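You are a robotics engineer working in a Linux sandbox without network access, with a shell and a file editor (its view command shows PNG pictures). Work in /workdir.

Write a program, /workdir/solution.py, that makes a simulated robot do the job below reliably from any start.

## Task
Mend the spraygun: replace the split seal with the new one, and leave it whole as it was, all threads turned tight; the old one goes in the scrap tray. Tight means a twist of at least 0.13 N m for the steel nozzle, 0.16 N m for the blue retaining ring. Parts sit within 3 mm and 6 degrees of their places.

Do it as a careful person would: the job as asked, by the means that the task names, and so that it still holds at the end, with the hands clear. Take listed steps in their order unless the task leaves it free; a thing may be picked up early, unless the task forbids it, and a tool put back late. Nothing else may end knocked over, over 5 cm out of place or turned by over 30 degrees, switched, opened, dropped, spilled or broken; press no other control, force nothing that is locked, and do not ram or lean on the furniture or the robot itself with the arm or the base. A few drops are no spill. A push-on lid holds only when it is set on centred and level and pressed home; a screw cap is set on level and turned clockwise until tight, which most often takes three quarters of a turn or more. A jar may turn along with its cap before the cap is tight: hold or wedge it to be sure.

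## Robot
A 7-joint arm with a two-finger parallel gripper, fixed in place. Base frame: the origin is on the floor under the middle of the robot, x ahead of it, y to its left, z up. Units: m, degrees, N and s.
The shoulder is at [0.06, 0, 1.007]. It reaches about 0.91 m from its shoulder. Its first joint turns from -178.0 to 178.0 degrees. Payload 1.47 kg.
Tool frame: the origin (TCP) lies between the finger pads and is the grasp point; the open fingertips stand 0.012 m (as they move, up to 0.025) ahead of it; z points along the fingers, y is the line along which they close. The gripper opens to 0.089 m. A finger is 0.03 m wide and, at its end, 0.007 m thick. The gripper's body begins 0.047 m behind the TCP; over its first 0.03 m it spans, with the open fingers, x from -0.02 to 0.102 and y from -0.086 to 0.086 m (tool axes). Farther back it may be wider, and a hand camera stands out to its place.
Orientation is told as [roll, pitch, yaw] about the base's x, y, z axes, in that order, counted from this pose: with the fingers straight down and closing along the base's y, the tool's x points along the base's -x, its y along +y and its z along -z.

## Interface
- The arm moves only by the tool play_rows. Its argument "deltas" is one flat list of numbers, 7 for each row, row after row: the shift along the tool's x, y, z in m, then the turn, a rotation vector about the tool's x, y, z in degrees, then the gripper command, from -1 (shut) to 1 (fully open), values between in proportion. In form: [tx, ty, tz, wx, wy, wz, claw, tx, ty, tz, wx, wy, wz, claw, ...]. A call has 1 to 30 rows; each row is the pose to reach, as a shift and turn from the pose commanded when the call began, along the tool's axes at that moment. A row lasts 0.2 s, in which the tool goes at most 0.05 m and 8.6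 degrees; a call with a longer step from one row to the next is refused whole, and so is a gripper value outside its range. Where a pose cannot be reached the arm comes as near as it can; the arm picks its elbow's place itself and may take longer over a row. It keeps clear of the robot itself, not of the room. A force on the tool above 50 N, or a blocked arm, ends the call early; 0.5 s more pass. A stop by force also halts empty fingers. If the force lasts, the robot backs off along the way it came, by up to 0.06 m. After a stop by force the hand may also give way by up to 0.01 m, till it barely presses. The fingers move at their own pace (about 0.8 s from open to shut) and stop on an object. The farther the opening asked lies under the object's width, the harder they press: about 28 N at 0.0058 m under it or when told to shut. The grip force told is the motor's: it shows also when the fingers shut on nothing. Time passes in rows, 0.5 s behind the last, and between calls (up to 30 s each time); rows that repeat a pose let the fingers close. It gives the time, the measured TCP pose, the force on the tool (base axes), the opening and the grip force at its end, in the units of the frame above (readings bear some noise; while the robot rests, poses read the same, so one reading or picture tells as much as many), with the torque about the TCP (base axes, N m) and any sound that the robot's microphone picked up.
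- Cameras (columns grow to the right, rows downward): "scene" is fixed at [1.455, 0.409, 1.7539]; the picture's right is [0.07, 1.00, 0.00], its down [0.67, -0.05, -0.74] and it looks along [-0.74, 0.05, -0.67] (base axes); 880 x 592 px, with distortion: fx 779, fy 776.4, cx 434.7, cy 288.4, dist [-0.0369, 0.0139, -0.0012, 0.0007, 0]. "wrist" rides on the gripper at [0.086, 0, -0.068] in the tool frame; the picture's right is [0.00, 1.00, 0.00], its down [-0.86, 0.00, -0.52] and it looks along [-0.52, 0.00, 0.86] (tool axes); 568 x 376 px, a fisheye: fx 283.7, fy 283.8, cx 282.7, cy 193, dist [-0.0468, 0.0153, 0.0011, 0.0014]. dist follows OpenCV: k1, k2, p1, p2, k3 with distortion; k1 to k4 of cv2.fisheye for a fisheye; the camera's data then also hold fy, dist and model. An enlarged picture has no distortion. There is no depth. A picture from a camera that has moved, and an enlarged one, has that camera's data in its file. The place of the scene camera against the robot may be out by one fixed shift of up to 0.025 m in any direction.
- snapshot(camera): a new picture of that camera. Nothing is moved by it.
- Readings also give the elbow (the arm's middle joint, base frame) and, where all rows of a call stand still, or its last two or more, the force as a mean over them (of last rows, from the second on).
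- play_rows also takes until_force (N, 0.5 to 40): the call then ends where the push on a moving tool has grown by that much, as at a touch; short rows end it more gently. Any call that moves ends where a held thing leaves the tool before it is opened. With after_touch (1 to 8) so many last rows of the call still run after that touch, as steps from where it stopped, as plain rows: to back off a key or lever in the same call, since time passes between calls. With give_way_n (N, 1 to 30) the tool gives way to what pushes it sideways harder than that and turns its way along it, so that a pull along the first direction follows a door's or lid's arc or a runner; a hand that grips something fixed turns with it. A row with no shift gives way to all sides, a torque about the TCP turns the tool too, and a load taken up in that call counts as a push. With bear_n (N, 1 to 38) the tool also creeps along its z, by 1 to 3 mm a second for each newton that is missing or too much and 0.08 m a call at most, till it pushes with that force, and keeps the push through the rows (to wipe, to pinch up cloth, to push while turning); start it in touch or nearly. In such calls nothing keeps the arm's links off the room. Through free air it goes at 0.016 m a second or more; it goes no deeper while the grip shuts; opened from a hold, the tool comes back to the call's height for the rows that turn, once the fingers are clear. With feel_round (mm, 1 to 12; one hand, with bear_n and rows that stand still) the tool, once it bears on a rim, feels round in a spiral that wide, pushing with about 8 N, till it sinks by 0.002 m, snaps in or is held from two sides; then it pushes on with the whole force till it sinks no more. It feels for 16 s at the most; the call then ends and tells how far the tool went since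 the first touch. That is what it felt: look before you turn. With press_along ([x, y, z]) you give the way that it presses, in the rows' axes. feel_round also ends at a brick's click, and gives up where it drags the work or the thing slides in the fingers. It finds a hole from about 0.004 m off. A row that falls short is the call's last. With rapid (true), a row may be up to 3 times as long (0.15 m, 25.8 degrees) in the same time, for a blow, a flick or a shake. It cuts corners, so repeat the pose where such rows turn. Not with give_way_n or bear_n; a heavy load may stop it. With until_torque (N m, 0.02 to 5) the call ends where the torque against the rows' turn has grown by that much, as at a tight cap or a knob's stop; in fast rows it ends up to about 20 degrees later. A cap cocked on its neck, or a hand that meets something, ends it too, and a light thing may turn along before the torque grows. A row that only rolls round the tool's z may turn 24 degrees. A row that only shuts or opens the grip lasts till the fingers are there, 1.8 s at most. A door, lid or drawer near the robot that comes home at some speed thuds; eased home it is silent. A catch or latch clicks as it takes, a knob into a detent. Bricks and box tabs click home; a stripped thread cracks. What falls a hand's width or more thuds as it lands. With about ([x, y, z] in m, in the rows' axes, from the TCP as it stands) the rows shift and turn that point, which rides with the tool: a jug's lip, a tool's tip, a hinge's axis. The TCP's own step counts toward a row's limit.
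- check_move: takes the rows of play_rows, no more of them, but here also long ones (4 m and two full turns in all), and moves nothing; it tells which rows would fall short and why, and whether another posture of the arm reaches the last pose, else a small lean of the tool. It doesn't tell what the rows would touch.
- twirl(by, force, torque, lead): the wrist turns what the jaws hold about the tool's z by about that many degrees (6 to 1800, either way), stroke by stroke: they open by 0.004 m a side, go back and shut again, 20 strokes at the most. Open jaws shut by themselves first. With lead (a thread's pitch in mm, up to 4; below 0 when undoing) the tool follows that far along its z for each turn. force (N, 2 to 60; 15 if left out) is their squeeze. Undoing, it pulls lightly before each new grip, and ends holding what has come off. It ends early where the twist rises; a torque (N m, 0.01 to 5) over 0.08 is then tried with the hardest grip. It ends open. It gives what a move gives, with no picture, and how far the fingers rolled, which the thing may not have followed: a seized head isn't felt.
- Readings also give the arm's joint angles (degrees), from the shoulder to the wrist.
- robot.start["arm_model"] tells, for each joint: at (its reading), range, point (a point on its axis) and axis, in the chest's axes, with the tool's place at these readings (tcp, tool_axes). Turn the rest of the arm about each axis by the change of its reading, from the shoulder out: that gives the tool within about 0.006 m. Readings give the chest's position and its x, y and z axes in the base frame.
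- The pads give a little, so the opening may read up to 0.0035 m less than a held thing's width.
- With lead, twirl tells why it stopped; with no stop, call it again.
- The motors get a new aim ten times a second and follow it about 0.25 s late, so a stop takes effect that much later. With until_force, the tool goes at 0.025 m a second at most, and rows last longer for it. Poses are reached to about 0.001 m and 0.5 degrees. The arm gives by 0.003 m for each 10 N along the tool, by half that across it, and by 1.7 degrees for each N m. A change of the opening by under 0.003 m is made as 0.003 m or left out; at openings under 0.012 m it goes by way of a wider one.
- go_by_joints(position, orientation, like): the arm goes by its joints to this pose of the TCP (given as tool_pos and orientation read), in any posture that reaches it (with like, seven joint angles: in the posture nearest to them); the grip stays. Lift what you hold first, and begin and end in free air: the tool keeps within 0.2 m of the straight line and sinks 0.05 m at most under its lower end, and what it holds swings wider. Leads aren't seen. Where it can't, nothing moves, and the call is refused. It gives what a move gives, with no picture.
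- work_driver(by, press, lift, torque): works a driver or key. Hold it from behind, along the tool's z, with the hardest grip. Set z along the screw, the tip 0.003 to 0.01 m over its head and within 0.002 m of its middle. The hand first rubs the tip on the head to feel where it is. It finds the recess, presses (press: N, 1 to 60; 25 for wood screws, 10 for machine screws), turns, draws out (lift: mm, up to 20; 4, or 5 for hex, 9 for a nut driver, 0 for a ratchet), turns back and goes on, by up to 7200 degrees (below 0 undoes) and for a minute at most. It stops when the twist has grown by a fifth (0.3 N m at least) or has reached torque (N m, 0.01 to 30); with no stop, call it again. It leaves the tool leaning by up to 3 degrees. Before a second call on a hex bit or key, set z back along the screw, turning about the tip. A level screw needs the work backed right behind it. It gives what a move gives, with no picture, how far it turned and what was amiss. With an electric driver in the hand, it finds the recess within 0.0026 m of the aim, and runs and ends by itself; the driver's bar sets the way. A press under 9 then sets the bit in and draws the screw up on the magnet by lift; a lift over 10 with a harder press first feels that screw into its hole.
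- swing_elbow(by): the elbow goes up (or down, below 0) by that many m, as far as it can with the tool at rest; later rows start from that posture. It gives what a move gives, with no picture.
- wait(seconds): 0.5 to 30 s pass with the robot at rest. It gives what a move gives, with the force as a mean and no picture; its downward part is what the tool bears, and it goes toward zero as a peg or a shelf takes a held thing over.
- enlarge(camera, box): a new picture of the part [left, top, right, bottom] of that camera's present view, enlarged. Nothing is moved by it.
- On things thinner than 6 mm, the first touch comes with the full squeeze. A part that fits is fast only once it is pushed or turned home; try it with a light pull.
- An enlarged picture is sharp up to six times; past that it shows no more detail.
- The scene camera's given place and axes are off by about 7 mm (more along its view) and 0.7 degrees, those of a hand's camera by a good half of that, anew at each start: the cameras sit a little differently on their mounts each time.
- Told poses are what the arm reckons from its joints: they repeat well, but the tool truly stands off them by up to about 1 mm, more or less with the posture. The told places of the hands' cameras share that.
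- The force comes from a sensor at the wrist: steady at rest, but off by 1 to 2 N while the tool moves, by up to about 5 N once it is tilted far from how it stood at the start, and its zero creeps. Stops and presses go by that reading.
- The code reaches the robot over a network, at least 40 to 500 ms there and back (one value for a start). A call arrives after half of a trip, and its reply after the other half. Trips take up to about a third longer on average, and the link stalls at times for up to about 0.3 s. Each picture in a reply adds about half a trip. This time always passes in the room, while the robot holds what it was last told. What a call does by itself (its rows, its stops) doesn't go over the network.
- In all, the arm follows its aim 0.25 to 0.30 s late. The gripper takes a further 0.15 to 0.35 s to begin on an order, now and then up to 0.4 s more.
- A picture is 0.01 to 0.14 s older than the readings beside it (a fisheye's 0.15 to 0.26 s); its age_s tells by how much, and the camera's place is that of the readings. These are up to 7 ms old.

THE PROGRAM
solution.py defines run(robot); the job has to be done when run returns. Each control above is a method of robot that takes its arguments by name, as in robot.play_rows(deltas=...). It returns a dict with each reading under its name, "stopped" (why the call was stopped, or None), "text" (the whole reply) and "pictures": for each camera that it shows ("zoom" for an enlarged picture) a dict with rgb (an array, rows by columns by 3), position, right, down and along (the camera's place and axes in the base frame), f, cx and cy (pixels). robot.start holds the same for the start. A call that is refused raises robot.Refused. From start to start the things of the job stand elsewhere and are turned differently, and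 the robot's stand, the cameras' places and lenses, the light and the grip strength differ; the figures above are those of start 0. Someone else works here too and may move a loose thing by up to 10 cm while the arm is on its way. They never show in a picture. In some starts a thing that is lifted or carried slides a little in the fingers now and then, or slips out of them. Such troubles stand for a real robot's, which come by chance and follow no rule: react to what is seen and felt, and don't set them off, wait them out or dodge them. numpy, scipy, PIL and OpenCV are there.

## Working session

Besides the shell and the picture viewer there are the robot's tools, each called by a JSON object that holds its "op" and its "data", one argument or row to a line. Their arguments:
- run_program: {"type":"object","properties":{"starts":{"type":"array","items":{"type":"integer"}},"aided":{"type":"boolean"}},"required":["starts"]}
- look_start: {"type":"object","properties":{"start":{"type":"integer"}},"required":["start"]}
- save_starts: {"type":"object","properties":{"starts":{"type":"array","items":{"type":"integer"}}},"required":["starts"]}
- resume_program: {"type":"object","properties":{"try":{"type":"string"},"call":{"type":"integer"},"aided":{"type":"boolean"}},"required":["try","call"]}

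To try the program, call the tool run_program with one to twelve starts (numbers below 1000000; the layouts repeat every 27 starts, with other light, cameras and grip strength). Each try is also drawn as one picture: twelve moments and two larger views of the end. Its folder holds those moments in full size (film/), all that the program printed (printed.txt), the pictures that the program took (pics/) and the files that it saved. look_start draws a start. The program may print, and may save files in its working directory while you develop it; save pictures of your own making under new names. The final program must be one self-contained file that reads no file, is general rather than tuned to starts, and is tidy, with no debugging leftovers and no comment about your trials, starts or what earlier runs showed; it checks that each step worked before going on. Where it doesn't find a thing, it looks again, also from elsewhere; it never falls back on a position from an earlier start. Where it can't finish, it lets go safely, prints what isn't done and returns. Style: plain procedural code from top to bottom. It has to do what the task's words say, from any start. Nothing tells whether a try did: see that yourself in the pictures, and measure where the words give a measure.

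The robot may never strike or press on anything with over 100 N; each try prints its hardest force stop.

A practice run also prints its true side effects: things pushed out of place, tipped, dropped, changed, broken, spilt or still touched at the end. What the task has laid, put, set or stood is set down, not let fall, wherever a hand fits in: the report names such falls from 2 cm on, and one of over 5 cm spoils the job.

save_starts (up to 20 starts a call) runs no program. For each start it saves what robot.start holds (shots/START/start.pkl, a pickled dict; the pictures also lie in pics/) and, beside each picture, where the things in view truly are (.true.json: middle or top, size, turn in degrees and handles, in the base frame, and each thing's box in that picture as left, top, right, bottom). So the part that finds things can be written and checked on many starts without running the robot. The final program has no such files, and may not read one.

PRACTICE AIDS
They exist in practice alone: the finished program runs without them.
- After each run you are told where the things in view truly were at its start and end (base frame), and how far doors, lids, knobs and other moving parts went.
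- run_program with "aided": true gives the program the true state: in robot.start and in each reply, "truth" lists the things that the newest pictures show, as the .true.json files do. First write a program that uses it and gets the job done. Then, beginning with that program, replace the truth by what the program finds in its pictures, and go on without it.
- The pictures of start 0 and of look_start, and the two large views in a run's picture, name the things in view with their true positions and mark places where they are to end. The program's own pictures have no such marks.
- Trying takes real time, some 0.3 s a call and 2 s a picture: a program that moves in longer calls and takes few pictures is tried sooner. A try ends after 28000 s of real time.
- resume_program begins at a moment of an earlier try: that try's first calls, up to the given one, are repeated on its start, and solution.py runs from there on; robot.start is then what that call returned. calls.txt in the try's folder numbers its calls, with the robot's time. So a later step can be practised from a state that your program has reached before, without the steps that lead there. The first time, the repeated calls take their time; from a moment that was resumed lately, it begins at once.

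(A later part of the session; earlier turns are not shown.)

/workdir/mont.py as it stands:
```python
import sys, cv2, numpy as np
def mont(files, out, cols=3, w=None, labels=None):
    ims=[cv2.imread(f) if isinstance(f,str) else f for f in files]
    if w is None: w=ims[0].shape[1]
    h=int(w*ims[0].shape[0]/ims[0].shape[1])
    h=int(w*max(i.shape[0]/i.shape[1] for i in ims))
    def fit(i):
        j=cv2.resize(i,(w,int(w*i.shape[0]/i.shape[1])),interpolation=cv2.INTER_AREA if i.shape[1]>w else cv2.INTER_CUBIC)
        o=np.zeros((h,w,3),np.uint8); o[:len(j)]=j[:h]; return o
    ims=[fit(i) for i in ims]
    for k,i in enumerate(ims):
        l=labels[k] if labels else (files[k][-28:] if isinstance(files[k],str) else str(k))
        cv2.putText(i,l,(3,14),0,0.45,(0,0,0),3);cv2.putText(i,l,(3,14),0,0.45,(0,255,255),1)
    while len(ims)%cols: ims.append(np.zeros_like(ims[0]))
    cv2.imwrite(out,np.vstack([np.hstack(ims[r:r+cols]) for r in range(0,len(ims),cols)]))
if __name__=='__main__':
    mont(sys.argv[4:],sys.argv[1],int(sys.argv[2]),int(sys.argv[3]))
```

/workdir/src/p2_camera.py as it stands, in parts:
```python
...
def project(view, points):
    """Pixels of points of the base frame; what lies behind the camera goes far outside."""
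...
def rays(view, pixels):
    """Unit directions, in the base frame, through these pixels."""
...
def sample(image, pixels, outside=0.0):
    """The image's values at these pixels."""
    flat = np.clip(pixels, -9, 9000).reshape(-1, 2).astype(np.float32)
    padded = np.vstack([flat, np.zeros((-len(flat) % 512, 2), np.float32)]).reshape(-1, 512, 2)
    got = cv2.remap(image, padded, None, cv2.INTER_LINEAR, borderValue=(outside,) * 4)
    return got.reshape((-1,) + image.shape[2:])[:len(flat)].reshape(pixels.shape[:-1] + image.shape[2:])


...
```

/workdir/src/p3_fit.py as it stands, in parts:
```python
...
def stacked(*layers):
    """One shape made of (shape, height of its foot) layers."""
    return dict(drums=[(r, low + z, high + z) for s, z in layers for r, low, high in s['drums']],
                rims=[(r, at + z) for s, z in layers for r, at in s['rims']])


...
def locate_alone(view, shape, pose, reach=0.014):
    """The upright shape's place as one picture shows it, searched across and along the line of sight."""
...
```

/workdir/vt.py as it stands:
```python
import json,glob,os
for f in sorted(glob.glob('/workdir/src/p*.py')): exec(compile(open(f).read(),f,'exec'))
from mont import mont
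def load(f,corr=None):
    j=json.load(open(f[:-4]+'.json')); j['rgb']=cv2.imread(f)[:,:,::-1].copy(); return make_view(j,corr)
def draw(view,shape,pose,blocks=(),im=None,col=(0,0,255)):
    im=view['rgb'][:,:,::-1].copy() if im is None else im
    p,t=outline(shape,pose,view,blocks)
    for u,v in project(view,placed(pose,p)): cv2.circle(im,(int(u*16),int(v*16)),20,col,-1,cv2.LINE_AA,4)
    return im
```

```bash
cd /workdir
cat > t3.py <<'E'
from vt import *
np.set_printoptions(precision=3,suppress=True,linewidth=150)
CAP['drums'][1]=(0.016,0.003,0.0242);CAP['rims']=[(0.00465,0.0242)]
NOSE=stacked((RING,0),(CAP,0.026))
v=load('runs/003_start3/pics/003_zoom.png')
G=np.array([0.226,0.523,0.867,0,0])
p=locate_alone(v,NOSE,G,0.03); print(p-G)
v=load('runs/003_start3/pics/002_zoom.png'); v['place']=v['place']-(p-G)[:3]
ex=np.array([1,-1,0])/2**.5; ey=np.array([1,1,0])/2**.5; O=np.array([0.226,0.523,0.74])
def hit(px,n,d):
    r=rays(v,px)[0]; t=(d-(v['place']-O)@n)/(r@n); P=v['place']+t*r-O; return np.array([P@ex,P@ey,P[2]])
for n,px,y in [('handle end top',(228,497),-0.012),('handle end bot',(238,549),-0.012),('inlet',(170,550),0),('handle root',(445,364),-0.012),('trig tip',(270,408),-0.009),('trig bend',(357,347),-0.009),('trig root',(447,283),-0.009),('hook',(553,248),-0.005),('pillar',(557,320),-0.015),('pillar2',(577,308),-0.015)]:
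    print(n,hit(px,ey,y))
for n,px,z in [('base',(452,543),0.006),('base',(636,440),0.006),('base',(353,478),0.006),('tab',(330,515),0.004),('tab',(358,538),0.004),('tab',(628,392),0.004)]:
    print(n,hit(px,np.array([0,0,1.]),z))
E
python3 t3.py
cat > t4.py <<'E'
from vt import *
# bird's-eye crops of the gun at handle height, in the gun's frame
ims=[]
for s,G,yaw in [(15,(0.58,-0.04),-90),(8,(0.191,0.629),-45)]:
  for f in sorted(glob.glob(f'runs/015_start{s}/pics/*wrist.png'))[1:5:2]:
    v=load(f); a=np.radians(yaw); ex=np.array([np.cos(a),np.sin(a),0]); ey=np.array([-np.sin(a),np.cos(a),0])
    X,Y=np.meshgrid(np.arange(-0.2,0.1,0.0005),-np.arange(-0.08,0.08,0.0005))
    P=np.array([*G,0.74+0.045])+X[...,None]*ex+Y[...,None]*ey
    im=sample(v['rgb'],project(v,P))[:,:,::-1].copy()
    for k in range(0,600,40): cv2.line(im,(k,156),(k,164),(0,255,255))
    for k in range(0,320,20): cv2.line(im,(146,k),(154,k),(0,255,255))
    ims.append(im)
mont(ims,'v/a.png',2,600)
E
python3 t4.py
```

```text
[0.017 0.016 0.005 0.    0.   ]
handle end top [-0.123 -0.012  0.05 ]
handle end bot [-0.122 -0.012  0.025]
inlet [-0.144 -0.     0.03 ]
handle root [-0.021 -0.012  0.064]
trig tip [-0.099 -0.009  0.078]
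trig bend [-0.059 -0.009  0.087]
trig root [-0.014 -0.009  0.098]
hook [ 0.043 -0.005  0.09 ]
pillar [ 0.035 -0.015  0.062]
pillar2 [ 0.046 -0.015  0.063]
base [-0.047 -0.046  0.006]
base [ 0.052 -0.044  0.006]
base [-0.051  0.02   0.006]
tab [-0.07   0.007  0.004]
tab [-0.071 -0.014  0.004]
tab [ 0.075 -0.01   0.004]
```

View /workdir/v/a.png

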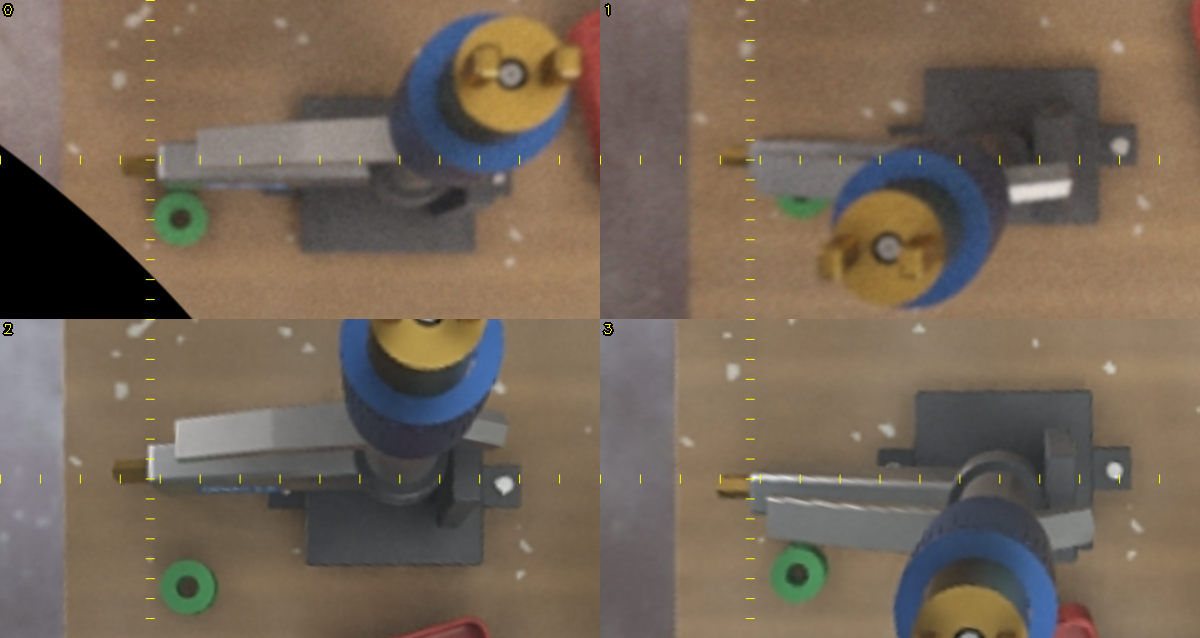

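```bash
cd /workdir
cat > t5.py <<'E'
from vt import *
np.set_printoptions(precision=2,suppress=True,linewidth=150)
def ch(v,P):
    L=np.median(sample(v['log'],project(v,P)),0); return np.array([L[0]-L[1],L[2]-L[1],L[1]])
rows=[]
for i in range(27):
    v=load(f'shots/{i}/pics/000_scene.png'); T={t['name']:t for t in json.load(open(f'shots/{i}/pics/000_scene.true.json'))['things']}
    def box(n,fy):
        b=T[n]['box']; x=(b[0]+b[2])/2; y=b[1]+(b[3]-b[1])*fy
        L=np.median(v['log'][int(y)-2:int(y)+3,int(x)-4:int(x)+5].reshape(-1,3),0); return [L[0]-L[1],L[2]-L[1],L[1]]
    G=np.array(T['blue retaining ring']['centre']); a=np.linspace(0,6.28,60)
    rows.append(np.r_[box('blue retaining ring',0.7),box('brass air cap',0.55),ch(v,np.c_[G[0]+0.12*np.cos(a),G[1]+0.12*np.sin(a),0*a+0.74])])
rows=np.array(rows); print('ring cap wood\n',rows.min(0),'\n',np.median(rows,0),'\n',rows.max(0))
for s,G,seal,tray in [(0,(0.368,0.594),(0.486,0.574),(0.252,0.492)),(8,(0.191,0.629),(0.068,0.671),(0.106,0.519)),(15,(0.58,-0.04),(0.555,0.079),(0.622,-0.197)),(19,(0.63,0.31),(0.56,0.195),(0.497,0.396))]:
    for f in sorted(glob.glob(f'runs/015_start{s}/pics/*wrist.png'))[1:5:2]:
        v=load(f); a=np.linspace(0,6.28,60)
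        c=lambda C,r,z:ch(v,np.c_[C[0]+r*np.cos(a),C[1]+r*np.sin(a),0*a+z])
        w=c(G,0.12,0.74)
        print(s,'wood',w,'ring',c(G,0.021,0.9)-w,'cap',c(G,0.009,0.917)-w,'seal',c(seal,0.011,0.748)-w,'tray',c(tray,0.02,0.744)-w,'base',c(G,0.04,0.747)-w)
for f,P,r,n in [('009_start3/pics/111_zoom',(0.262,0.658,0.753),0.01,'noz'),('009_start3/pics/131_zoom',(0.346,0.475,0.75),0.012,'baf'),('010_start3/pics/151_zoom',(0.27,0.345,0.752),0.011,'old'),('007_start3/pics/052_zoom',(0.368,0.551,0.764),0.012,'cap'),('007_start3/pics/032_zoom',(0.311,0.608,0.773),0.02,'ring')]:
    v=load(f'runs/{f}.png'); c=lambda C,r,z:ch(v,np.c_[C[0]+r*np.cos(a),C[1]+r*np.sin(a),0*a+z])
    w=c(P,0.03 if n!='ring' else 0.036,0.74); print(n,w,c(P,r,P[2])-w,c(P,r,P[2]))
E
python3 t5.py
```

```text
ring cap wood
 [-0.34  0.15  4.04  0.09 -0.58  4.22  0.06 -0.29  4.67] 
 [-0.2   0.24  4.28  0.21 -0.46  4.55  0.17 -0.22  4.93] 
 [ 0.    0.33  4.53  0.32 -0.31  5.3   0.32 -0.16  5.14]
0 wood [ 0.15 -0.23  4.73] ring [-0.33  0.37 -0.12] cap [ 0.05 -0.36  0.2 ] seal [-0.63 -0.17  0.32] tray [-0.03  0.21 -3.87] base [-0.17  0.25 -0.38]
0 wood [ 0.15 -0.2   4.75] ring [-0.4   0.45 -0.26] cap [ 0.06 -0.3  -0.03] seal [-0.53 -0.16  0.21] tray [ 0.5   0.14 -0.49] base [-0.17  0.21 -0.38]
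8 wood [ 0.16 -0.22  4.76] ring [-0.25  0.16 -0.33] cap [-0.02 -0.28  0.1 ] seal [-0.43 -0.02 -0.02] tray [ 0.44  0.18 -0.36] base [-0.18  0.2  -0.37]
8 wood [ 0.14 -0.21  4.87] ring [-0.22  0.32 -0.43] cap [ 0.01 -0.27 -0.1 ] seal [-0.36 -0.01 -0.21] tray [ 0.42  0.14 -0.27] base [-0.15  0.23 -0.39]
15 wood [ 0.2  -0.27  4.89] ring [-0.33  0.45 -0.24] cap [ 0.03 -0.37  0.1 ] seal [-0.53 -0.11 -0.01] tray [ 0.52  0.17 -0.41] base [-0.18  0.34 -0.43]
15 wood [ 0.23 -0.25  4.82] ring [-0.5   0.55 -0.32] cap [ 0.01 -0.36 -0.03] seal [-0.25  0.18  0.03] tray [-0.23  0.25 -4.82] base [-0.21  0.26 -0.42]
19 wood [ 0.12 -0.18  4.78] ring [-0.49  0.33 -0.08] cap [ 0.03 -0.35  0.21] seal [-0.36 -0.06 -0.01] tray [-0.12  0.18 -4.78] base [-0.19  0.25 -0.34]
19 wood [ 0.12 -0.18  4.69] ring [-0.48  0.44 -0.19] cap [ 0.04 -0.33  0.08] seal [-0.52 -0.11  0.16] tray [ 0.51  0.14 -0.45] base [-0.16  0.23 -0.4 ]
noz [ 0.17 -0.25  4.57] [-0.12  0.15  0.11] [ 0.05 -0.1   4.67]
baf [ 0.17 -0.26  4.84] [-0.13  0.22 -0.51] [ 0.03 -0.04  4.33]
old [ 0.64 -0.11  4.43] [-0.34 -0.21  0.17] [ 0.29 -0.32  4.6 ]
cap [ 0.19 -0.39  4.66] [ 0.01 -0.28  0.26] [ 0.2  -0.67  4.92]
ring [ 0.12 -0.24  4.49] [-0.49  0.61  0.17] [-0.36  0.37  4.66]
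```

```bash
cd /workdir; ls; for f in src/*.py; do echo "#### $f"; cat $f; done
```

```text
devlib.py
mk.sh
mont.py
pics
runs
shots
show.sh
solution.py
src
start0
t1.py
t2.py
t3.py
t4.py
t5.py
v
vt.py
#### src/p1_head.py
import cv2
import numpy as np
from scipy import ndimage
from scipy.optimize import least_squares
from scipy.spatial.transform import Rotation

def unit(v):
    return v / (np.linalg.norm(v, axis=-1, keepdims=True) + 1e-12)

RING = dict(drums=[(0.0245, 0, 0.033)], rims=[(0.0166, 0.033)])
CAP = dict(drums=[(0.019, 0, 0.003), (0.016, 0.003, 0.025)], rims=[(0.0045, 0.025)])
NOZZLE = dict(drums=[(0.0115, 0, 0.013)], rims=[(0.0083, 0.013), (0.003, 0.0235)])
BAFFLE = dict(drums=[(0.017, 0, 0.010)], rims=[(0.0065, 0.010)])
SEAL = dict(drums=[(0.015, 0, 0.008)], rims=[(0.0065, 0.008)])
#### src/p2_camera.py
# ---------------------------------------------------------------- cameras

def make_view(picture, correction=None):
    """A picture with its camera's place and axes; correction is the measured error of the mount."""
    axes = np.column_stack([picture['right'], picture['down'], picture['along']]).astype(float)
    view = dict(picture, told_axes=axes, told_place=np.array(picture['position'], float))
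    view['log'] = np.log(picture['rgb'].astype(np.float32) + 12)
    return corrected(view, np.zeros(6) if correction is None else correction)


def corrected(view, correction):
    return dict(view, place=view['told_place'] + view['told_axes'] @ correction[:3],
                axes=view['told_axes'] @ Rotation.from_rotvec(correction[3:]).as_matrix())


def project(view, points):
    """Pixels of points of the base frame; what lies behind the camera goes far outside."""
    q = (np.asarray(points, float) - view['place']) @ view['axes']
    depth = np.maximum(q[..., 2], 1e-4)
    x, y = q[..., 0] / depth, q[..., 1] / depth
    r2 = x * x + y * y
    k = view.get('dist')
    if view.get('model') == 'fisheye':
        r = np.sqrt(r2) + 1e-12
        a = np.arctan(r)
        s = a * a
        gain = a * (1 + s * (k[0] + s * (k[1] + s * (k[2] + s * k[3])))) / r
        x, y = x * gain, y * gain
    elif k is not None:
        r2 = np.minimum(r2, 4)
        gain = 1 + r2 * (k[0] + r2 * (k[1] + r2 * k[4]))
        x, y = (x * gain + 2 * k[2] * x * y + k[3] * (r2 + 2 * x * x),
                y * gain + 2 * k[3] * x * y + k[2] * (r2 + 2 * y * y))
    pixels = np.stack([view['cx'] + view['f'] * x, view['cy'] + view.get('fy', view['f']) * y], -1)
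    return np.where(q[..., 2:] > 0.005, pixels, -1e4)


def rays(view, pixels):
    """Unit directions, in the base frame, through these pixels."""
    matrix = np.array([[view['f'], 0, view['cx']], [0, view.get('fy', view['f']), view['cy']], [0, 0, 1.0]])
    pixels = np.asarray(pixels, float).reshape(-1, 1, 2)
    undo = cv2.fisheye.undistortPoints if view.get('model') == 'fisheye' else cv2.undistortPoints
    flat = undo(pixels, matrix, np.array(view.get('dist', np.zeros(4)), float)).reshape(-1, 2)
    return unit(np.column_stack([flat, np.ones(len(flat))]) @ view['axes'].T)


def sample(image, pixels, outside=0.0):
    """The image's values at these pixels."""
    flat = np.clip(pixels, -9, 9000).reshape(-1, 2).astype(np.float32)
    padded = np.vstack([flat, np.zeros((-len(flat) % 512, 2), np.float32)]).reshape(-1, 512, 2)
    got = cv2.remap(image, padded, None, cv2.INTER_LINEAR, borderValue=(outside,) * 4)
    return got.reshape((-1,) + image.shape[2:])[:len(flat)].reshape(pixels.shape[:-1] + image.shape[2:])


def in_picture(view, pixels, margin=2):
    height, width = view['rgb'].shape[:2]
    return np.all((pixels >= margin) & (pixels < [width - 1 - margin, height - 1 - margin]), -1)
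#### src/p3_fit.py
# ---------------------------------------------------------------- outlines of turned parts

def frame_of(pose):
    """A pose is the middle of a part's foot and its lean as a rotation vector about base x and y."""
    return Rotation.from_rotvec([pose[3], pose[4], 0]).as_matrix()


def placed(pose, points):
    return points @ frame_of(pose).T + pose[:3]


def stacked(*layers):
    """One shape made of (shape, height of its foot) layers."""
    return dict(drums=[(r, low + z, high + z) for s, z in layers for r, low, high in s['drums']],
                rims=[(r, at + z) for s, z in layers for r, at in s['rims']])


def outline(shape, pose, view, blocks=()):
    """The shape's edges that the camera sees, as points and tangents in the shape's own frame."""
    eye = (view['place'] - pose[:3]) @ frame_of(pose)
    points, tangents = [], []
    for r, z in shape['rims'] + [(r, z) for r, low, high in shape['drums'] for z in (low, high)]:
        a = np.linspace(0, 2 * np.pi, int(12 + r * 3600), endpoint=False)
        points.append(np.column_stack([r * np.cos(a), r * np.sin(a), np.full(len(a), z)]))
        tangents.append(np.column_stack([-np.sin(a), np.cos(a), 0 * a]))
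    for r, low, high in shape['drums']:
        if np.hypot(eye[0], eye[1]) > 1.2 * r:
            z = np.arange(low + 0.0015, high - 0.001, 0.002)
            for side in (-1, 1):
                a = np.arctan2(eye[1], eye[0]) + side * np.arccos(r / np.hypot(eye[0], eye[1]))
                points.append(np.column_stack([np.full(len(z), r * np.cos(a)), np.full(len(z), r * np.sin(a)), z]))
                tangents.append(np.tile([0, 0, 1.0], (len(z), 1)))
    points, tangents = np.vstack(points), np.vstack(tangents)
    sight = points[:, None] + unit(eye - points)[:, None] * np.arange(0.0007, 0.07, 0.0007)[:, None]
    radius = np.hypot(sight[..., 0], sight[..., 1])
    hidden = np.zeros(len(points), bool)
    for r, low, high in shape['drums']:
        hidden |= ((radius < r - 0.0001) & (sight[..., 2] > low) & (sight[..., 2] < high)).any(1)
    for centre, axes, half in blocks:
        hidden |= (np.abs((placed(pose, sight) - centre) @ axes) < half).all(2).any(1)
    seen = ~hidden & in_picture(view, project(view, placed(pose, points)), 4)
    return points[seen], tangents[seen]


def edge_normals(view, pose, points, tangents):
    pixels = project(view, placed(pose, points))
    along = unit(project(view, placed(pose, points + 1e-4 * tangents)) - pixels)
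    return pixels, np.column_stack([-along[:, 1], along[:, 0]])


def pixel_size(view, point):
    """Pixels per metre at this point."""
    return view['f'] / max(0.02, (point - view['place']) @ view['axes'][:, 2])


def edge_scores(view, pose, points, tangents, shifts, blur):
    """How well the outline lies on edges of the picture after each of these shifts, from 0 to 1."""
    sigma = max(0.7, blur * pixel_size(view, pose[:3]))
    smooth = cv2.GaussianBlur(view['log'], (0, 0), sigma)
    normals = edge_normals(view, pose, points, tangents)[1].astype(np.float32)
    pixels = project(view, placed(pose, points)[None] + shifts[:, None])
    across = sum(sample(cv2.Sobel(smooth, -1, 1 - i, i, scale=sigma / 8), pixels) * normals[:, i, None] for i in (0, 1))
    strength = np.linalg.norm(across, axis=-1)
    return (strength / (strength + 0.05)).mean(1)


def find_edges(view, pose, points, tangents, reach):
    """For each outline point the nearest clear edge across it: its pixel, the normal and a weight."""
    pixels, normals = edge_normals(view, pose, points, tangents)
    span = max(2.5, reach * pixel_size(view, pose[:3]))
    steps = np.arange(-np.ceil(span) - 1, np.ceil(span) + 1.1, 0.5)
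    sideways = np.column_stack([normals[:, 1], -normals[:, 0]])
    probes = pixels[:, None] + normals[:, None] * steps[:, None]
    profile = np.mean([sample(view['log'], probes + k * sideways[:, None]) for k in (-3, -1.5, 0, 1.5, 3)], 0)
    slope = np.linalg.norm(ndimage.gaussian_filter1d(profile, 2.0, axis=1, order=1, mode='nearest'), axis=2) * 2
    peak = (slope[:, 1:-1] >= slope[:, :-2]) & (slope[:, 1:-1] > slope[:, 2:])
    merit = np.sqrt(slope[:, 1:-1]) * peak * np.exp(-(steps[1:-1] / span) ** 2)
    row, best = np.arange(len(points)), merit.argmax(1) + 1
    before, top, after = slope[row, best - 1], slope[row, best], slope[row, best + 1]
    offset = steps[best] + 0.25 * np.clip((before - after) / np.minimum(before - 2 * top + after, -1e-9), -1, 1)
    weight = np.clip((top - 0.012) / 0.03, 0, 1) * (merit.max(1) > 0) * in_picture(view, pixels, span)
    return pixels + normals * offset[:, None], normals, weight


def edge_gaps(view, pose, points, edges):
    """The distances, in metres at the part, of the outline from the edges found."""
    pixels, normals, _ = edges
    return ((project(view, placed(pose, points)) - pixels) * normals).sum(1) / pixel_size(view, pose[:3])


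def agreement(view, pose, points, tangents):
    """The share of the outline that lies right on an edge."""
    edges = find_edges(view, pose, points, tangents, 0.0006)
    limit = max(0.0003, 0.8 / pixel_size(view, pose[:3]))
    return float(np.mean((np.abs(edge_gaps(view, pose, points, edges)) < limit) & (edges[2] > 0.1)))


def grid_shifts(directions, reaches, steps):
    """Shifts on a grid along these directions."""
    ticks = [np.arange(-int(r / s), int(r / s) + 1) * s for r, s in zip(reaches, steps)]
    return np.stack(np.meshgrid(*ticks), -1).reshape(-1, len(ticks)) @ np.asarray(directions, float)


def slide(view, shape, pose, shifts, blur, blocks=()):
    """The pose after the shift that lays the outline best on the picture's edges."""
    points, tangents = outline(shape, pose, view, blocks)
    if len(points) < 20:
        return pose
    thin = max(1, len(points) // 140)
    scores = edge_scores(view, pose, points[::thin], tangents[::thin], shifts, blur)
    return pose + np.r_[shifts[scores.argmax()], 0, 0]


def robust(errors, mild=False):
    """Errors squeezed so that a stray edge counts for little."""
    size = 2 * (np.sqrt(1 + errors ** 2) - 1) if mild else np.log1p(errors ** 2)
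    return np.sign(errors) * np.sqrt(size)


def fit_pose(views, shape, pose, freedom, blocks=()):
    """Fits the outline to the pictures; each row of freedom is a likely change of the pose.

    Gives the pose and the share of its outline that lies on edges."""
    freedom = np.asarray(freedom, float)
    x = np.zeros(len(freedom))
    for reach in (0.0015, 0.001, 0.0006, 0.0004):
        now = pose + x @ freedom
        lines = [outline(shape, now, v, blocks) for v in views]
        if min(len(points) for points, _ in lines) < 20:
            return now, 0.0
        edges = [find_edges(v, now, *line, reach) for v, line in zip(views, lines)]

        def misfit(y):
            gaps = [edge_gaps(v, pose + y @ freedom, line[0], e) * np.sqrt(e[2]) for v, line, e in zip(views, lines, edges)]
            return np.r_[robust(np.concatenate(gaps) / (0.3 * reach)), y]

        x = least_squares(misfit, x, max_nfev=20).x
    now = pose + x @ freedom
    return now, float(np.mean([agreement(v, now, *line) for v, line in zip(views, lines)]))


def fit_mount(views, shape, pose):
    """Fits the place of an upright shape and the wrist camera's mount error to views from several sides."""
    spread = np.r_[0.02, 0.02, 0.02, 0.004, 0.004, 0.004, 0.01, 0.01, 0.01]
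    x = np.zeros(9)

    def state(y):
        return pose + np.r_[(y * spread)[:3], 0, 0], [corrected(v, (y * spread)[3:]) for v in views]

    for reach in (None, 0.001, 0.0006, 0.0004):
        now, seen = state(x)
        first = reach is None
        if first:
            reach, alone = 0.0005, [locate_alone(v, shape, now) for v in seen]
        else:
            alone = [now] * len(seen)
        lines = [outline(shape, p, v) for v, p in zip(seen, alone)]
        if min(len(points) for points, _ in lines) < 20:
            return now, np.zeros(6), 0.0
        edges = [find_edges(v, p, *line, reach) for v, p, line in zip(seen, alone, lines)]

        def misfit(y):
            there, cameras = state(y)
            gaps = [edge_gaps(v, there, line[0], e) * np.sqrt(e[2]) for v, line, e in zip(cameras, lines, edges)]
            return np.r_[robust(np.concatenate(gaps) / (0.3 * reach), first), 2.5 * y]

        x = least_squares(misfit, x, max_nfev=40).x
    now, seen = state(x)
    return now, (x * spread)[3:], float(np.mean([agreement(v, now, *line) for v, line in zip(seen, lines)]))


def locate_alone(view, shape, pose, reach=0.014):
    """The upright shape's place as one picture shows it, searched across and along the line of sight."""
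    sight = unit(pose[:3] - view['place'])
    right = unit(np.cross(view['axes'][:, 1], sight))
    ways = np.array([right, np.cross(sight, right), sight])
    far = np.linalg.norm(pose[:3] - view['place'])
    pose = slide(view, shape, pose, grid_shifts(ways, (reach, reach, 0.12 * far), (0.001, 0.001, 0.04 * far)), 0.0007)
    freedom = np.column_stack([ways * [[0.004], [0.004], [0.05 * far]], np.zeros((3, 2))])
    return fit_pose([view], shape, pose, freedom)[0]
```

```bash
cd /workdir; cat devlib.py mk.sh vt.py mont.py show.sh; cat shots/3/pics/000_scene.true.json | head -c 3000; ls runs
```

```text
import numpy as np, cv2, pickle
from scipy.spatial.transform import Rotation as Rot
DOWN=np.diag([-1.,1,-1])
S={}
def rot_of(r): return Rot.from_euler('xyz',r['orientation'],degrees=True).as_matrix()@DOWN
def Ryaw(yaw,tilt=0): return Rot.from_euler('z',yaw,degrees=True).as_matrix()@DOWN@Rot.from_euler('y',tilt,degrees=True).as_matrix()
def note(r,tag=''):
    if 'tool_pos' in r:
        S['r']=r
        extra=[k for k in r if k not in ('stopped','text','clock','tool_pos','orientation','force','moment','opening','gripper_force','joint angles','elbow',"joints allow a turn about the tool's z of",'chest position','chest axes','truth','pictures')]
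        print(f"[{S['robot']._n}] {tag} t={r['clock']} p={r['tool_pos']} o={r['orientation']} F={r['force']} M={r['moment']} w={r['opening']} g={r['gripper_force']} j7={r['joint angles'][6]}", (r['stopped'] or '')[:60], {k:r[k] for k in extra if "stopped" not in k} if extra else '')
    return r
def init(robot,grip=None):
    S['robot']=robot; S['r']=robot.start
    if 'tool_pos' not in robot.start: note(robot.wait(seconds=0.5))
    S['g']=grip if grip is not None else claw(S['r']['opening'])
def claw(w): return float(np.clip(w/0.089*2-1,-1,1))
def pos(): return np.array(S['r']['tool_pos'])
def move(p=None,R=None,w=None,step=0.03,astep=7,hold=1,tag='move',**kw):
    r=S['r']; p0=np.array(r['tool_pos']); R0=rot_of(r)
    if p is None: p=p0
    if R is None: R=R0
    if w is not None: S['g']=claw(w)
    d=R0.T@(np.array(p)-p0); v=Rot.from_matrix(R0.T@R).as_rotvec(degrees=True)
    n=int(max(1,np.ceil(np.linalg.norm(d)/step),np.ceil(np.linalg.norm(v)/astep)))
    if n+hold>30:
        move(p0+(np.array(p)-p0)/2,R0@Rot.from_rotvec(v/2,degrees=True).as_matrix(),None,step,astep,0,tag,**kw)
        return move(p,R,None,step,astep,hold,tag,**kw)
    rows=[[*(d*k/n),*(v*k/n),S['g']] for k in range(1,n+1)]
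    rows+=[rows[-1]]*hold
    return note(S['robot'].play_rows(deltas=[float(x) for row in rows for x in row],**kw),tag)
def grip(w,n=2):
    S['g']=claw(w)
    return note(S['robot'].play_rows(deltas=[0,0,0,0,0,0,S['g']]*n),'grip')
def truth(r=None,show=True):
    r=r or S['r']
    T={}
    for t in r.get('truth',[]):
        if 'centre' in t: T[t['name']]=t
    if show:
        for n,t in T.items():
            if 'shorts' not in n and n not in('leaflet','scrap tray'): print('   T',n,t['centre'],t.get('size'),t.get('yaw'),t.get('tilt'),t.get('foot_top_z'))
    return T
def zoom(cam,P,half):
    c=S['robot'].snapshot(camera=cam)['pictures'][cam] if cam=='wrist' else S.setdefault('scene',None) or S['robot'].snapshot(camera=cam)['pictures'][cam]
    if cam=='scene': S['scene']=c
    d=np.array(P)-c['position']; x,y,z=d@c['right'],d@c['down'],d@c['along']
    if cam=='wrist':
        rr=np.hypot(x,y); th=np.arctan2(rr,z); k=c['dist']; td=th*(1+k[0]*th**2+k[1]*th**4+k[2]*th**6+k[3]*th**8)
        u,v=c['cx']+c['f']*td*x/rr,c['cy']+c['f']*td*y/rr
    else: u,v=c['cx']+c['f']*x/z,c['cy']+c['f']*y/z
    h=half*c['f']/np.linalg.norm(d)
    r=S['robot'].enlarge(camera=cam,box=[max(0,int(u-h)),max(0,int(v-h)),min(c['rgb'].shape[1],int(u+h)),min(c['rgb'].shape[0],int(v+h))])
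    print('zoom',S['robot']._n,cam,r['pictures']['zoom']['f'],r['pictures']['zoom']['rgb'].shape)
    return r
#!/bin/bash
cat devlib.py - > solution.py
import json,glob,os
for f in sorted(glob.glob('/workdir/src/p*.py')): exec(compile(open(f).read(),f,'exec'))
from mont import mont
def load(f,corr=None):
    j=json.load(open(f[:-4]+'.json')); j['rgb']=cv2.imread(f)[:,:,::-1].copy(); return make_view(j,corr)
def draw(view,shape,pose,blocks=(),im=None,col=(0,0,255)):
    im=view['rgb'][:,:,::-1].copy() if im is None else im
    p,t=outline(shape,pose,view,blocks)
    for u,v in project(view,placed(pose,p)): cv2.circle(im,(int(u*16),int(v*16)),20,col,-1,cv2.LINE_AA,4)
    return im
import sys, cv2, numpy as np
def mont(files, out, cols=3, w=None, labels=None):
    ims=[cv2.imread(f) if isinstance(f,str) else f for f in files]
    if w is None: w=ims[0].shape[1]
    h=int(w*ims[0].shape[0]/ims[0].shape[1])
    h=int(w*max(i.shape[0]/i.shape[1] for i in ims))
    def fit(i):
        j=cv2.resize(i,(w,int(w*i.shape[0]/i.shape[1])),interpolation=cv2.INTER_AREA if i.shape[1]>w else cv2.INTER_CUBIC)
        o=np.zeros((h,w,3),np.uint8); o[:len(j)]=j[:h]; return o
    ims=[fit(i) for i in ims]
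    for k,i in enumerate(ims):
        l=labels[k] if labels else (files[k][-28:] if isinstance(files[k],str) else str(k))
        cv2.putText(i,l,(3,14),0,0.45,(0,0,0),3);cv2.putText(i,l,(3,14),0,0.45,(0,255,255),1)
    while len(ims)%cols: ims.append(np.zeros_like(ims[0]))
    cv2.imwrite(out,np.vstack([np.hstack(ims[r:r+cols]) for r in range(0,len(ims),cols)]))
if __name__=='__main__':
    mont(sys.argv[4:],sys.argv[1],int(sys.argv[2]),int(sys.argv[3]))
#!/bin/bash
# show last run
cd /workdir; d=$(ls -d runs/*|tail -1); echo $d; python3 mont.py v/a.png ${1:-3} ${2:-500} $d/pics/*zoom.png
{"time_s": 0.0, "things": [{"name": "new seal", "centre": [0.046, 0.44, 0.744], "size": [0.03, 0.03, 0.008], "yaw": 45.0, "tilt": 0, "foot_top_z": [0.74, 0.748], "box": [360, 488, 386, 512]}, {"name": "brass air cap", "centre": [0.226, 0.523, 0.911], "size": [0.038, 0.038, 0.036], "yaw": -45.0, "tilt": 0, "foot_top_z": [0.893, 0.929], "box": [299, 286, 326, 315]}, {"name": "blue retaining ring", "centre": [0.226, 0.523, 0.883], "size": [0.049, 0.049, 0.033], "yaw": -45.0, "tilt": 0, "foot_top_z": [0.867, 0.9], "box": [293, 302, 334, 342]}, {"name": "scrap tray", "top": [0.269, 0.345, 0.744], "size": [0.08, 0.1], "yaw": -47.0}, {"name": "leaflet", "centre": [0.524, 0.169, 0.873], "size": [0.42, 0.193, 0.265], "yaw": -46.0, "tilt": 0, "foot_top_z": [0.74, 1.005], "box": [423, 139, 655, 376]}, {"name": "blue shorts", "centre": [0.66, 0.37, 0.773], "corners": [[0.722, 0.256, 0.741], [0.744, 0.471, 0.742], [0.595, 0.492, 0.742], [0.533, 0.325, 0.748]], "top_z": 0.863, "own_corners": [[0.701, 0.4, 0.741], [0.605, 0.481, 0.742], [0.535, 0.407, 0.741], [0.589, 0.314, 0.741]], "lies_open": 0.18, "neck": [0.589, 0.4, 0.741], "box": [368, 212, 472, 310]}, {"name": "scrap tray", "centre": [0.269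, 0.345, 0.751], "size": [0.09, 0.11, 0.022], "yaw": -47.0, "tilt": 0, "foot_top_z": [0.74, 0.762], "box": [404, 357, 497, 419]}]}003_start3
004_start3
005_start3
006_start3
007_start3
008_start3
009_start3
010_start3
011_start3
012_start3
013_start3
014_start3
015_start0
015_start15
015_start19
015_start8
```

```bash
cd /workdir; python3 mont.py v/a.png 2 700 shots/0/pics/000_scene.png shots/8/pics/000_scene.png shots/12/pics/000_scene.png shots/15/pics/000_scene.png; ls runs/015_start0/pics; cat runs/015_start0/calls.txt | cut -c1-160 | head -50; cat t5.py; cat solution.py | sed -n '/^def run/,$p'
```

```text
000_scene.json
000_scene.png
000_wrist.json
000_wrist.png
007_wrist.json
007_wrist.png
008_zoom.json
008_zoom.png
010_wrist.json
010_wrist.png
011_zoom.json
011_zoom.png
014_wrist.json
014_wrist.png
015_zoom.json
015_zoom.png
017_wrist.json
017_wrist.png
018_zoom.json
018_zoom.png
021_wrist.json
021_wrist.png
022_zoom.json
022_zoom.png
024_wrist.json
024_wrist.png
025_zoom.json
025_zoom.png
028_wrist.json
028_wrist.png
029_zoom.json
029_zoom.png
030_scene.json
030_scene.png
031_zoom.json
031_zoom.png
1 3.6 s go_by_joints
2 5.9 s play_rows
3 7.6 s play_rows
4 11.9 s play_rows
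5 12.1 s snapshot
6 12.4 s enlarge
7 15.8 s play_rows
8 16.0 s snapshot
9 16.3 s enlarge
10 19.7 s play_rows
11 19.9 s snapshot
12 20.1 s enlarge
13 23.6 s play_rows
14 23.7 s snapshot
15 24.0 s enlarge
16 25.4 s play_rows
17 25.6 s snapshot
18 25.9 s enlarge
19 30.1 s play_rows
20 30.3 s snapshot
21 30.7 s enlarge
22 34.8 s play_rows
23 34.9 s snapshot
24 35.2 s enlarge
25 35.5 s snapshot
26 35.8 s enlarge
27 40.0 s play_rows
28 41.3 s play_rows
29 42.7 s play_rows
30 43.8 s play_rows
31 44.9 s play_rows
32 46.1 s play_rows
33 47.2 s play_rows
34 48.5 s play_rows
35 49.7 s play_rows
36 50.8 s play_rows
37 51.9 s play_rows
38 53.0 s play_rows
39 54.3 s play_rows
40 55.5 s play_rows
41 56.6 s play_rows
42 57.7 s play_rows
from vt import *
np.set_printoptions(precision=2,suppress=True,linewidth=150)
def ch(v,P):
    L=np.median(sample(v['log'],project(v,P)),0); return np.array([L[0]-L[1],L[2]-L[1],L[1]])
rows=[]
for i in range(27):
    v=load(f'shots/{i}/pics/000_scene.png'); T={t['name']:t for t in json.load(open(f'shots/{i}/pics/000_scene.true.json'))['things']}
    def box(n,fy):
        b=T[n]['box']; x=(b[0]+b[2])/2; y=b[1]+(b[3]-b[1])*fy
        L=np.median(v['log'][int(y)-2:int(y)+3,int(x)-4:int(x)+5].reshape(-1,3),0); return [L[0]-L[1],L[2]-L[1],L[1]]
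    G=np.array(T['blue retaining ring']['centre']); a=np.linspace(0,6.28,60)
    rows.append(np.r_[box('blue retaining ring',0.7),box('brass air cap',0.55),ch(v,np.c_[G[0]+0.12*np.cos(a),G[1]+0.12*np.sin(a),0*a+0.74])])
rows=np.array(rows); print('ring cap wood\n',rows.min(0),'\n',np.median(rows,0),'\n',rows.max(0))
for s,G,seal,tray in [(0,(0.368,0.594),(0.486,0.574),(0.252,0.492)),(8,(0.191,0.629),(0.068,0.671),(0.106,0.519)),(15,(0.58,-0.04),(0.555,0.079),(0.622,-0.197)),(19,(0.63,0.31),(0.56,0.195),(0.497,0.396))]:
    for f in sorted(glob.glob(f'runs/015_start{s}/pics/*wrist.png'))[1:5:2]:
        v=load(f); a=np.linspace(0,6.28,60)
        c=lambda C,r,z:ch(v,np.c_[C[0]+r*np.cos(a),C[1]+r*np.sin(a),0*a+z])
        w=c(G,0.12,0.74)
        print(s,'wood',w,'ring',c(G,0.021,0.9)-w,'cap',c(G,0.009,0.917)-w,'seal',c(seal,0.011,0.748)-w,'tray',c(tray,0.02,0.744)-w,'base',c(G,0.04,0.747)-w)
for f,P,r,n in [('009_start3/pics/111_zoom',(0.262,0.658,0.753),0.01,'noz'),('009_start3/pics/131_zoom',(0.346,0.475,0.75),0.012,'baf'),('010_start3/pics/151_zoom',(0.27,0.345,0.752),0.011,'old'),('007_start3/pics/052_zoom',(0.368,0.551,0.764),0.012,'cap'),('007_start3/pics/032_zoom',(0.311,0.608,0.773),0.02,'ring')]:
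    v=load(f'runs/{f}.png'); c=lambda C,r,z:ch(v,np.c_[C[0]+r*np.cos(a),C[1]+r*np.sin(a),0*a+z])
    w=c(P,0.03 if n!='ring' else 0.036,0.74); print(n,w,c(P,r,P[2])-w,c(P,r,P[2]))
def run(robot):
    init(robot)
    import io,contextlib
    T=truth(show=False); G=np.array(T['blue retaining ring']['centre'])
    az=np.degrees(np.arctan2(G[1],G[0]-0.06))
    u=np.array([np.cos(np.radians(az)),np.sin(np.radians(az)),0])
    w=lambda a:(a+180)%360-180
    r=note(robot.go_by_joints(position=[float(x) for x in np.array([0.06,0,1.15])+0.45*u],orientation=[0,0,float(w(az-180))],like=[float(az),0,0,90,0,90,0])); print(r['joint angles'])
    move(np.array([0.06,0,1.09])+min(0.62,np.hypot(G[0]-0.06,G[1]))*u)
    at=lambda z:[G[0],G[1],z]
    move(at(1.01))
    for j in [-135,-45,45,135]:
        move(at(1.01),Ryaw(az-180-j),astep=20 if 0 else 8)
        zoom('wrist',at(0.9),0.04)
    for j in [135,15,-105]:
        move(at(0.96),Ryaw(az-180-j),astep=8)
        zoom('wrist',at(0.9),0.04)
    print(S['r']['joint angles'])
    zoom('scene',at(0.83),0.13)
    R=Ryaw(az-180)
    move(at(0.98),R)
    for k in range(3):
        move(np.array(at(0.98))+[0.02*k-0.03,0.02,0],R)
        e=[]
        for j in range(4):
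            with contextlib.redirect_stdout(io.StringIO()): move(at(0.96),R,hold=1)
            e.append(((pos()-at(0.96))*1000).round(1).tolist())
        print('ERR',e)
```

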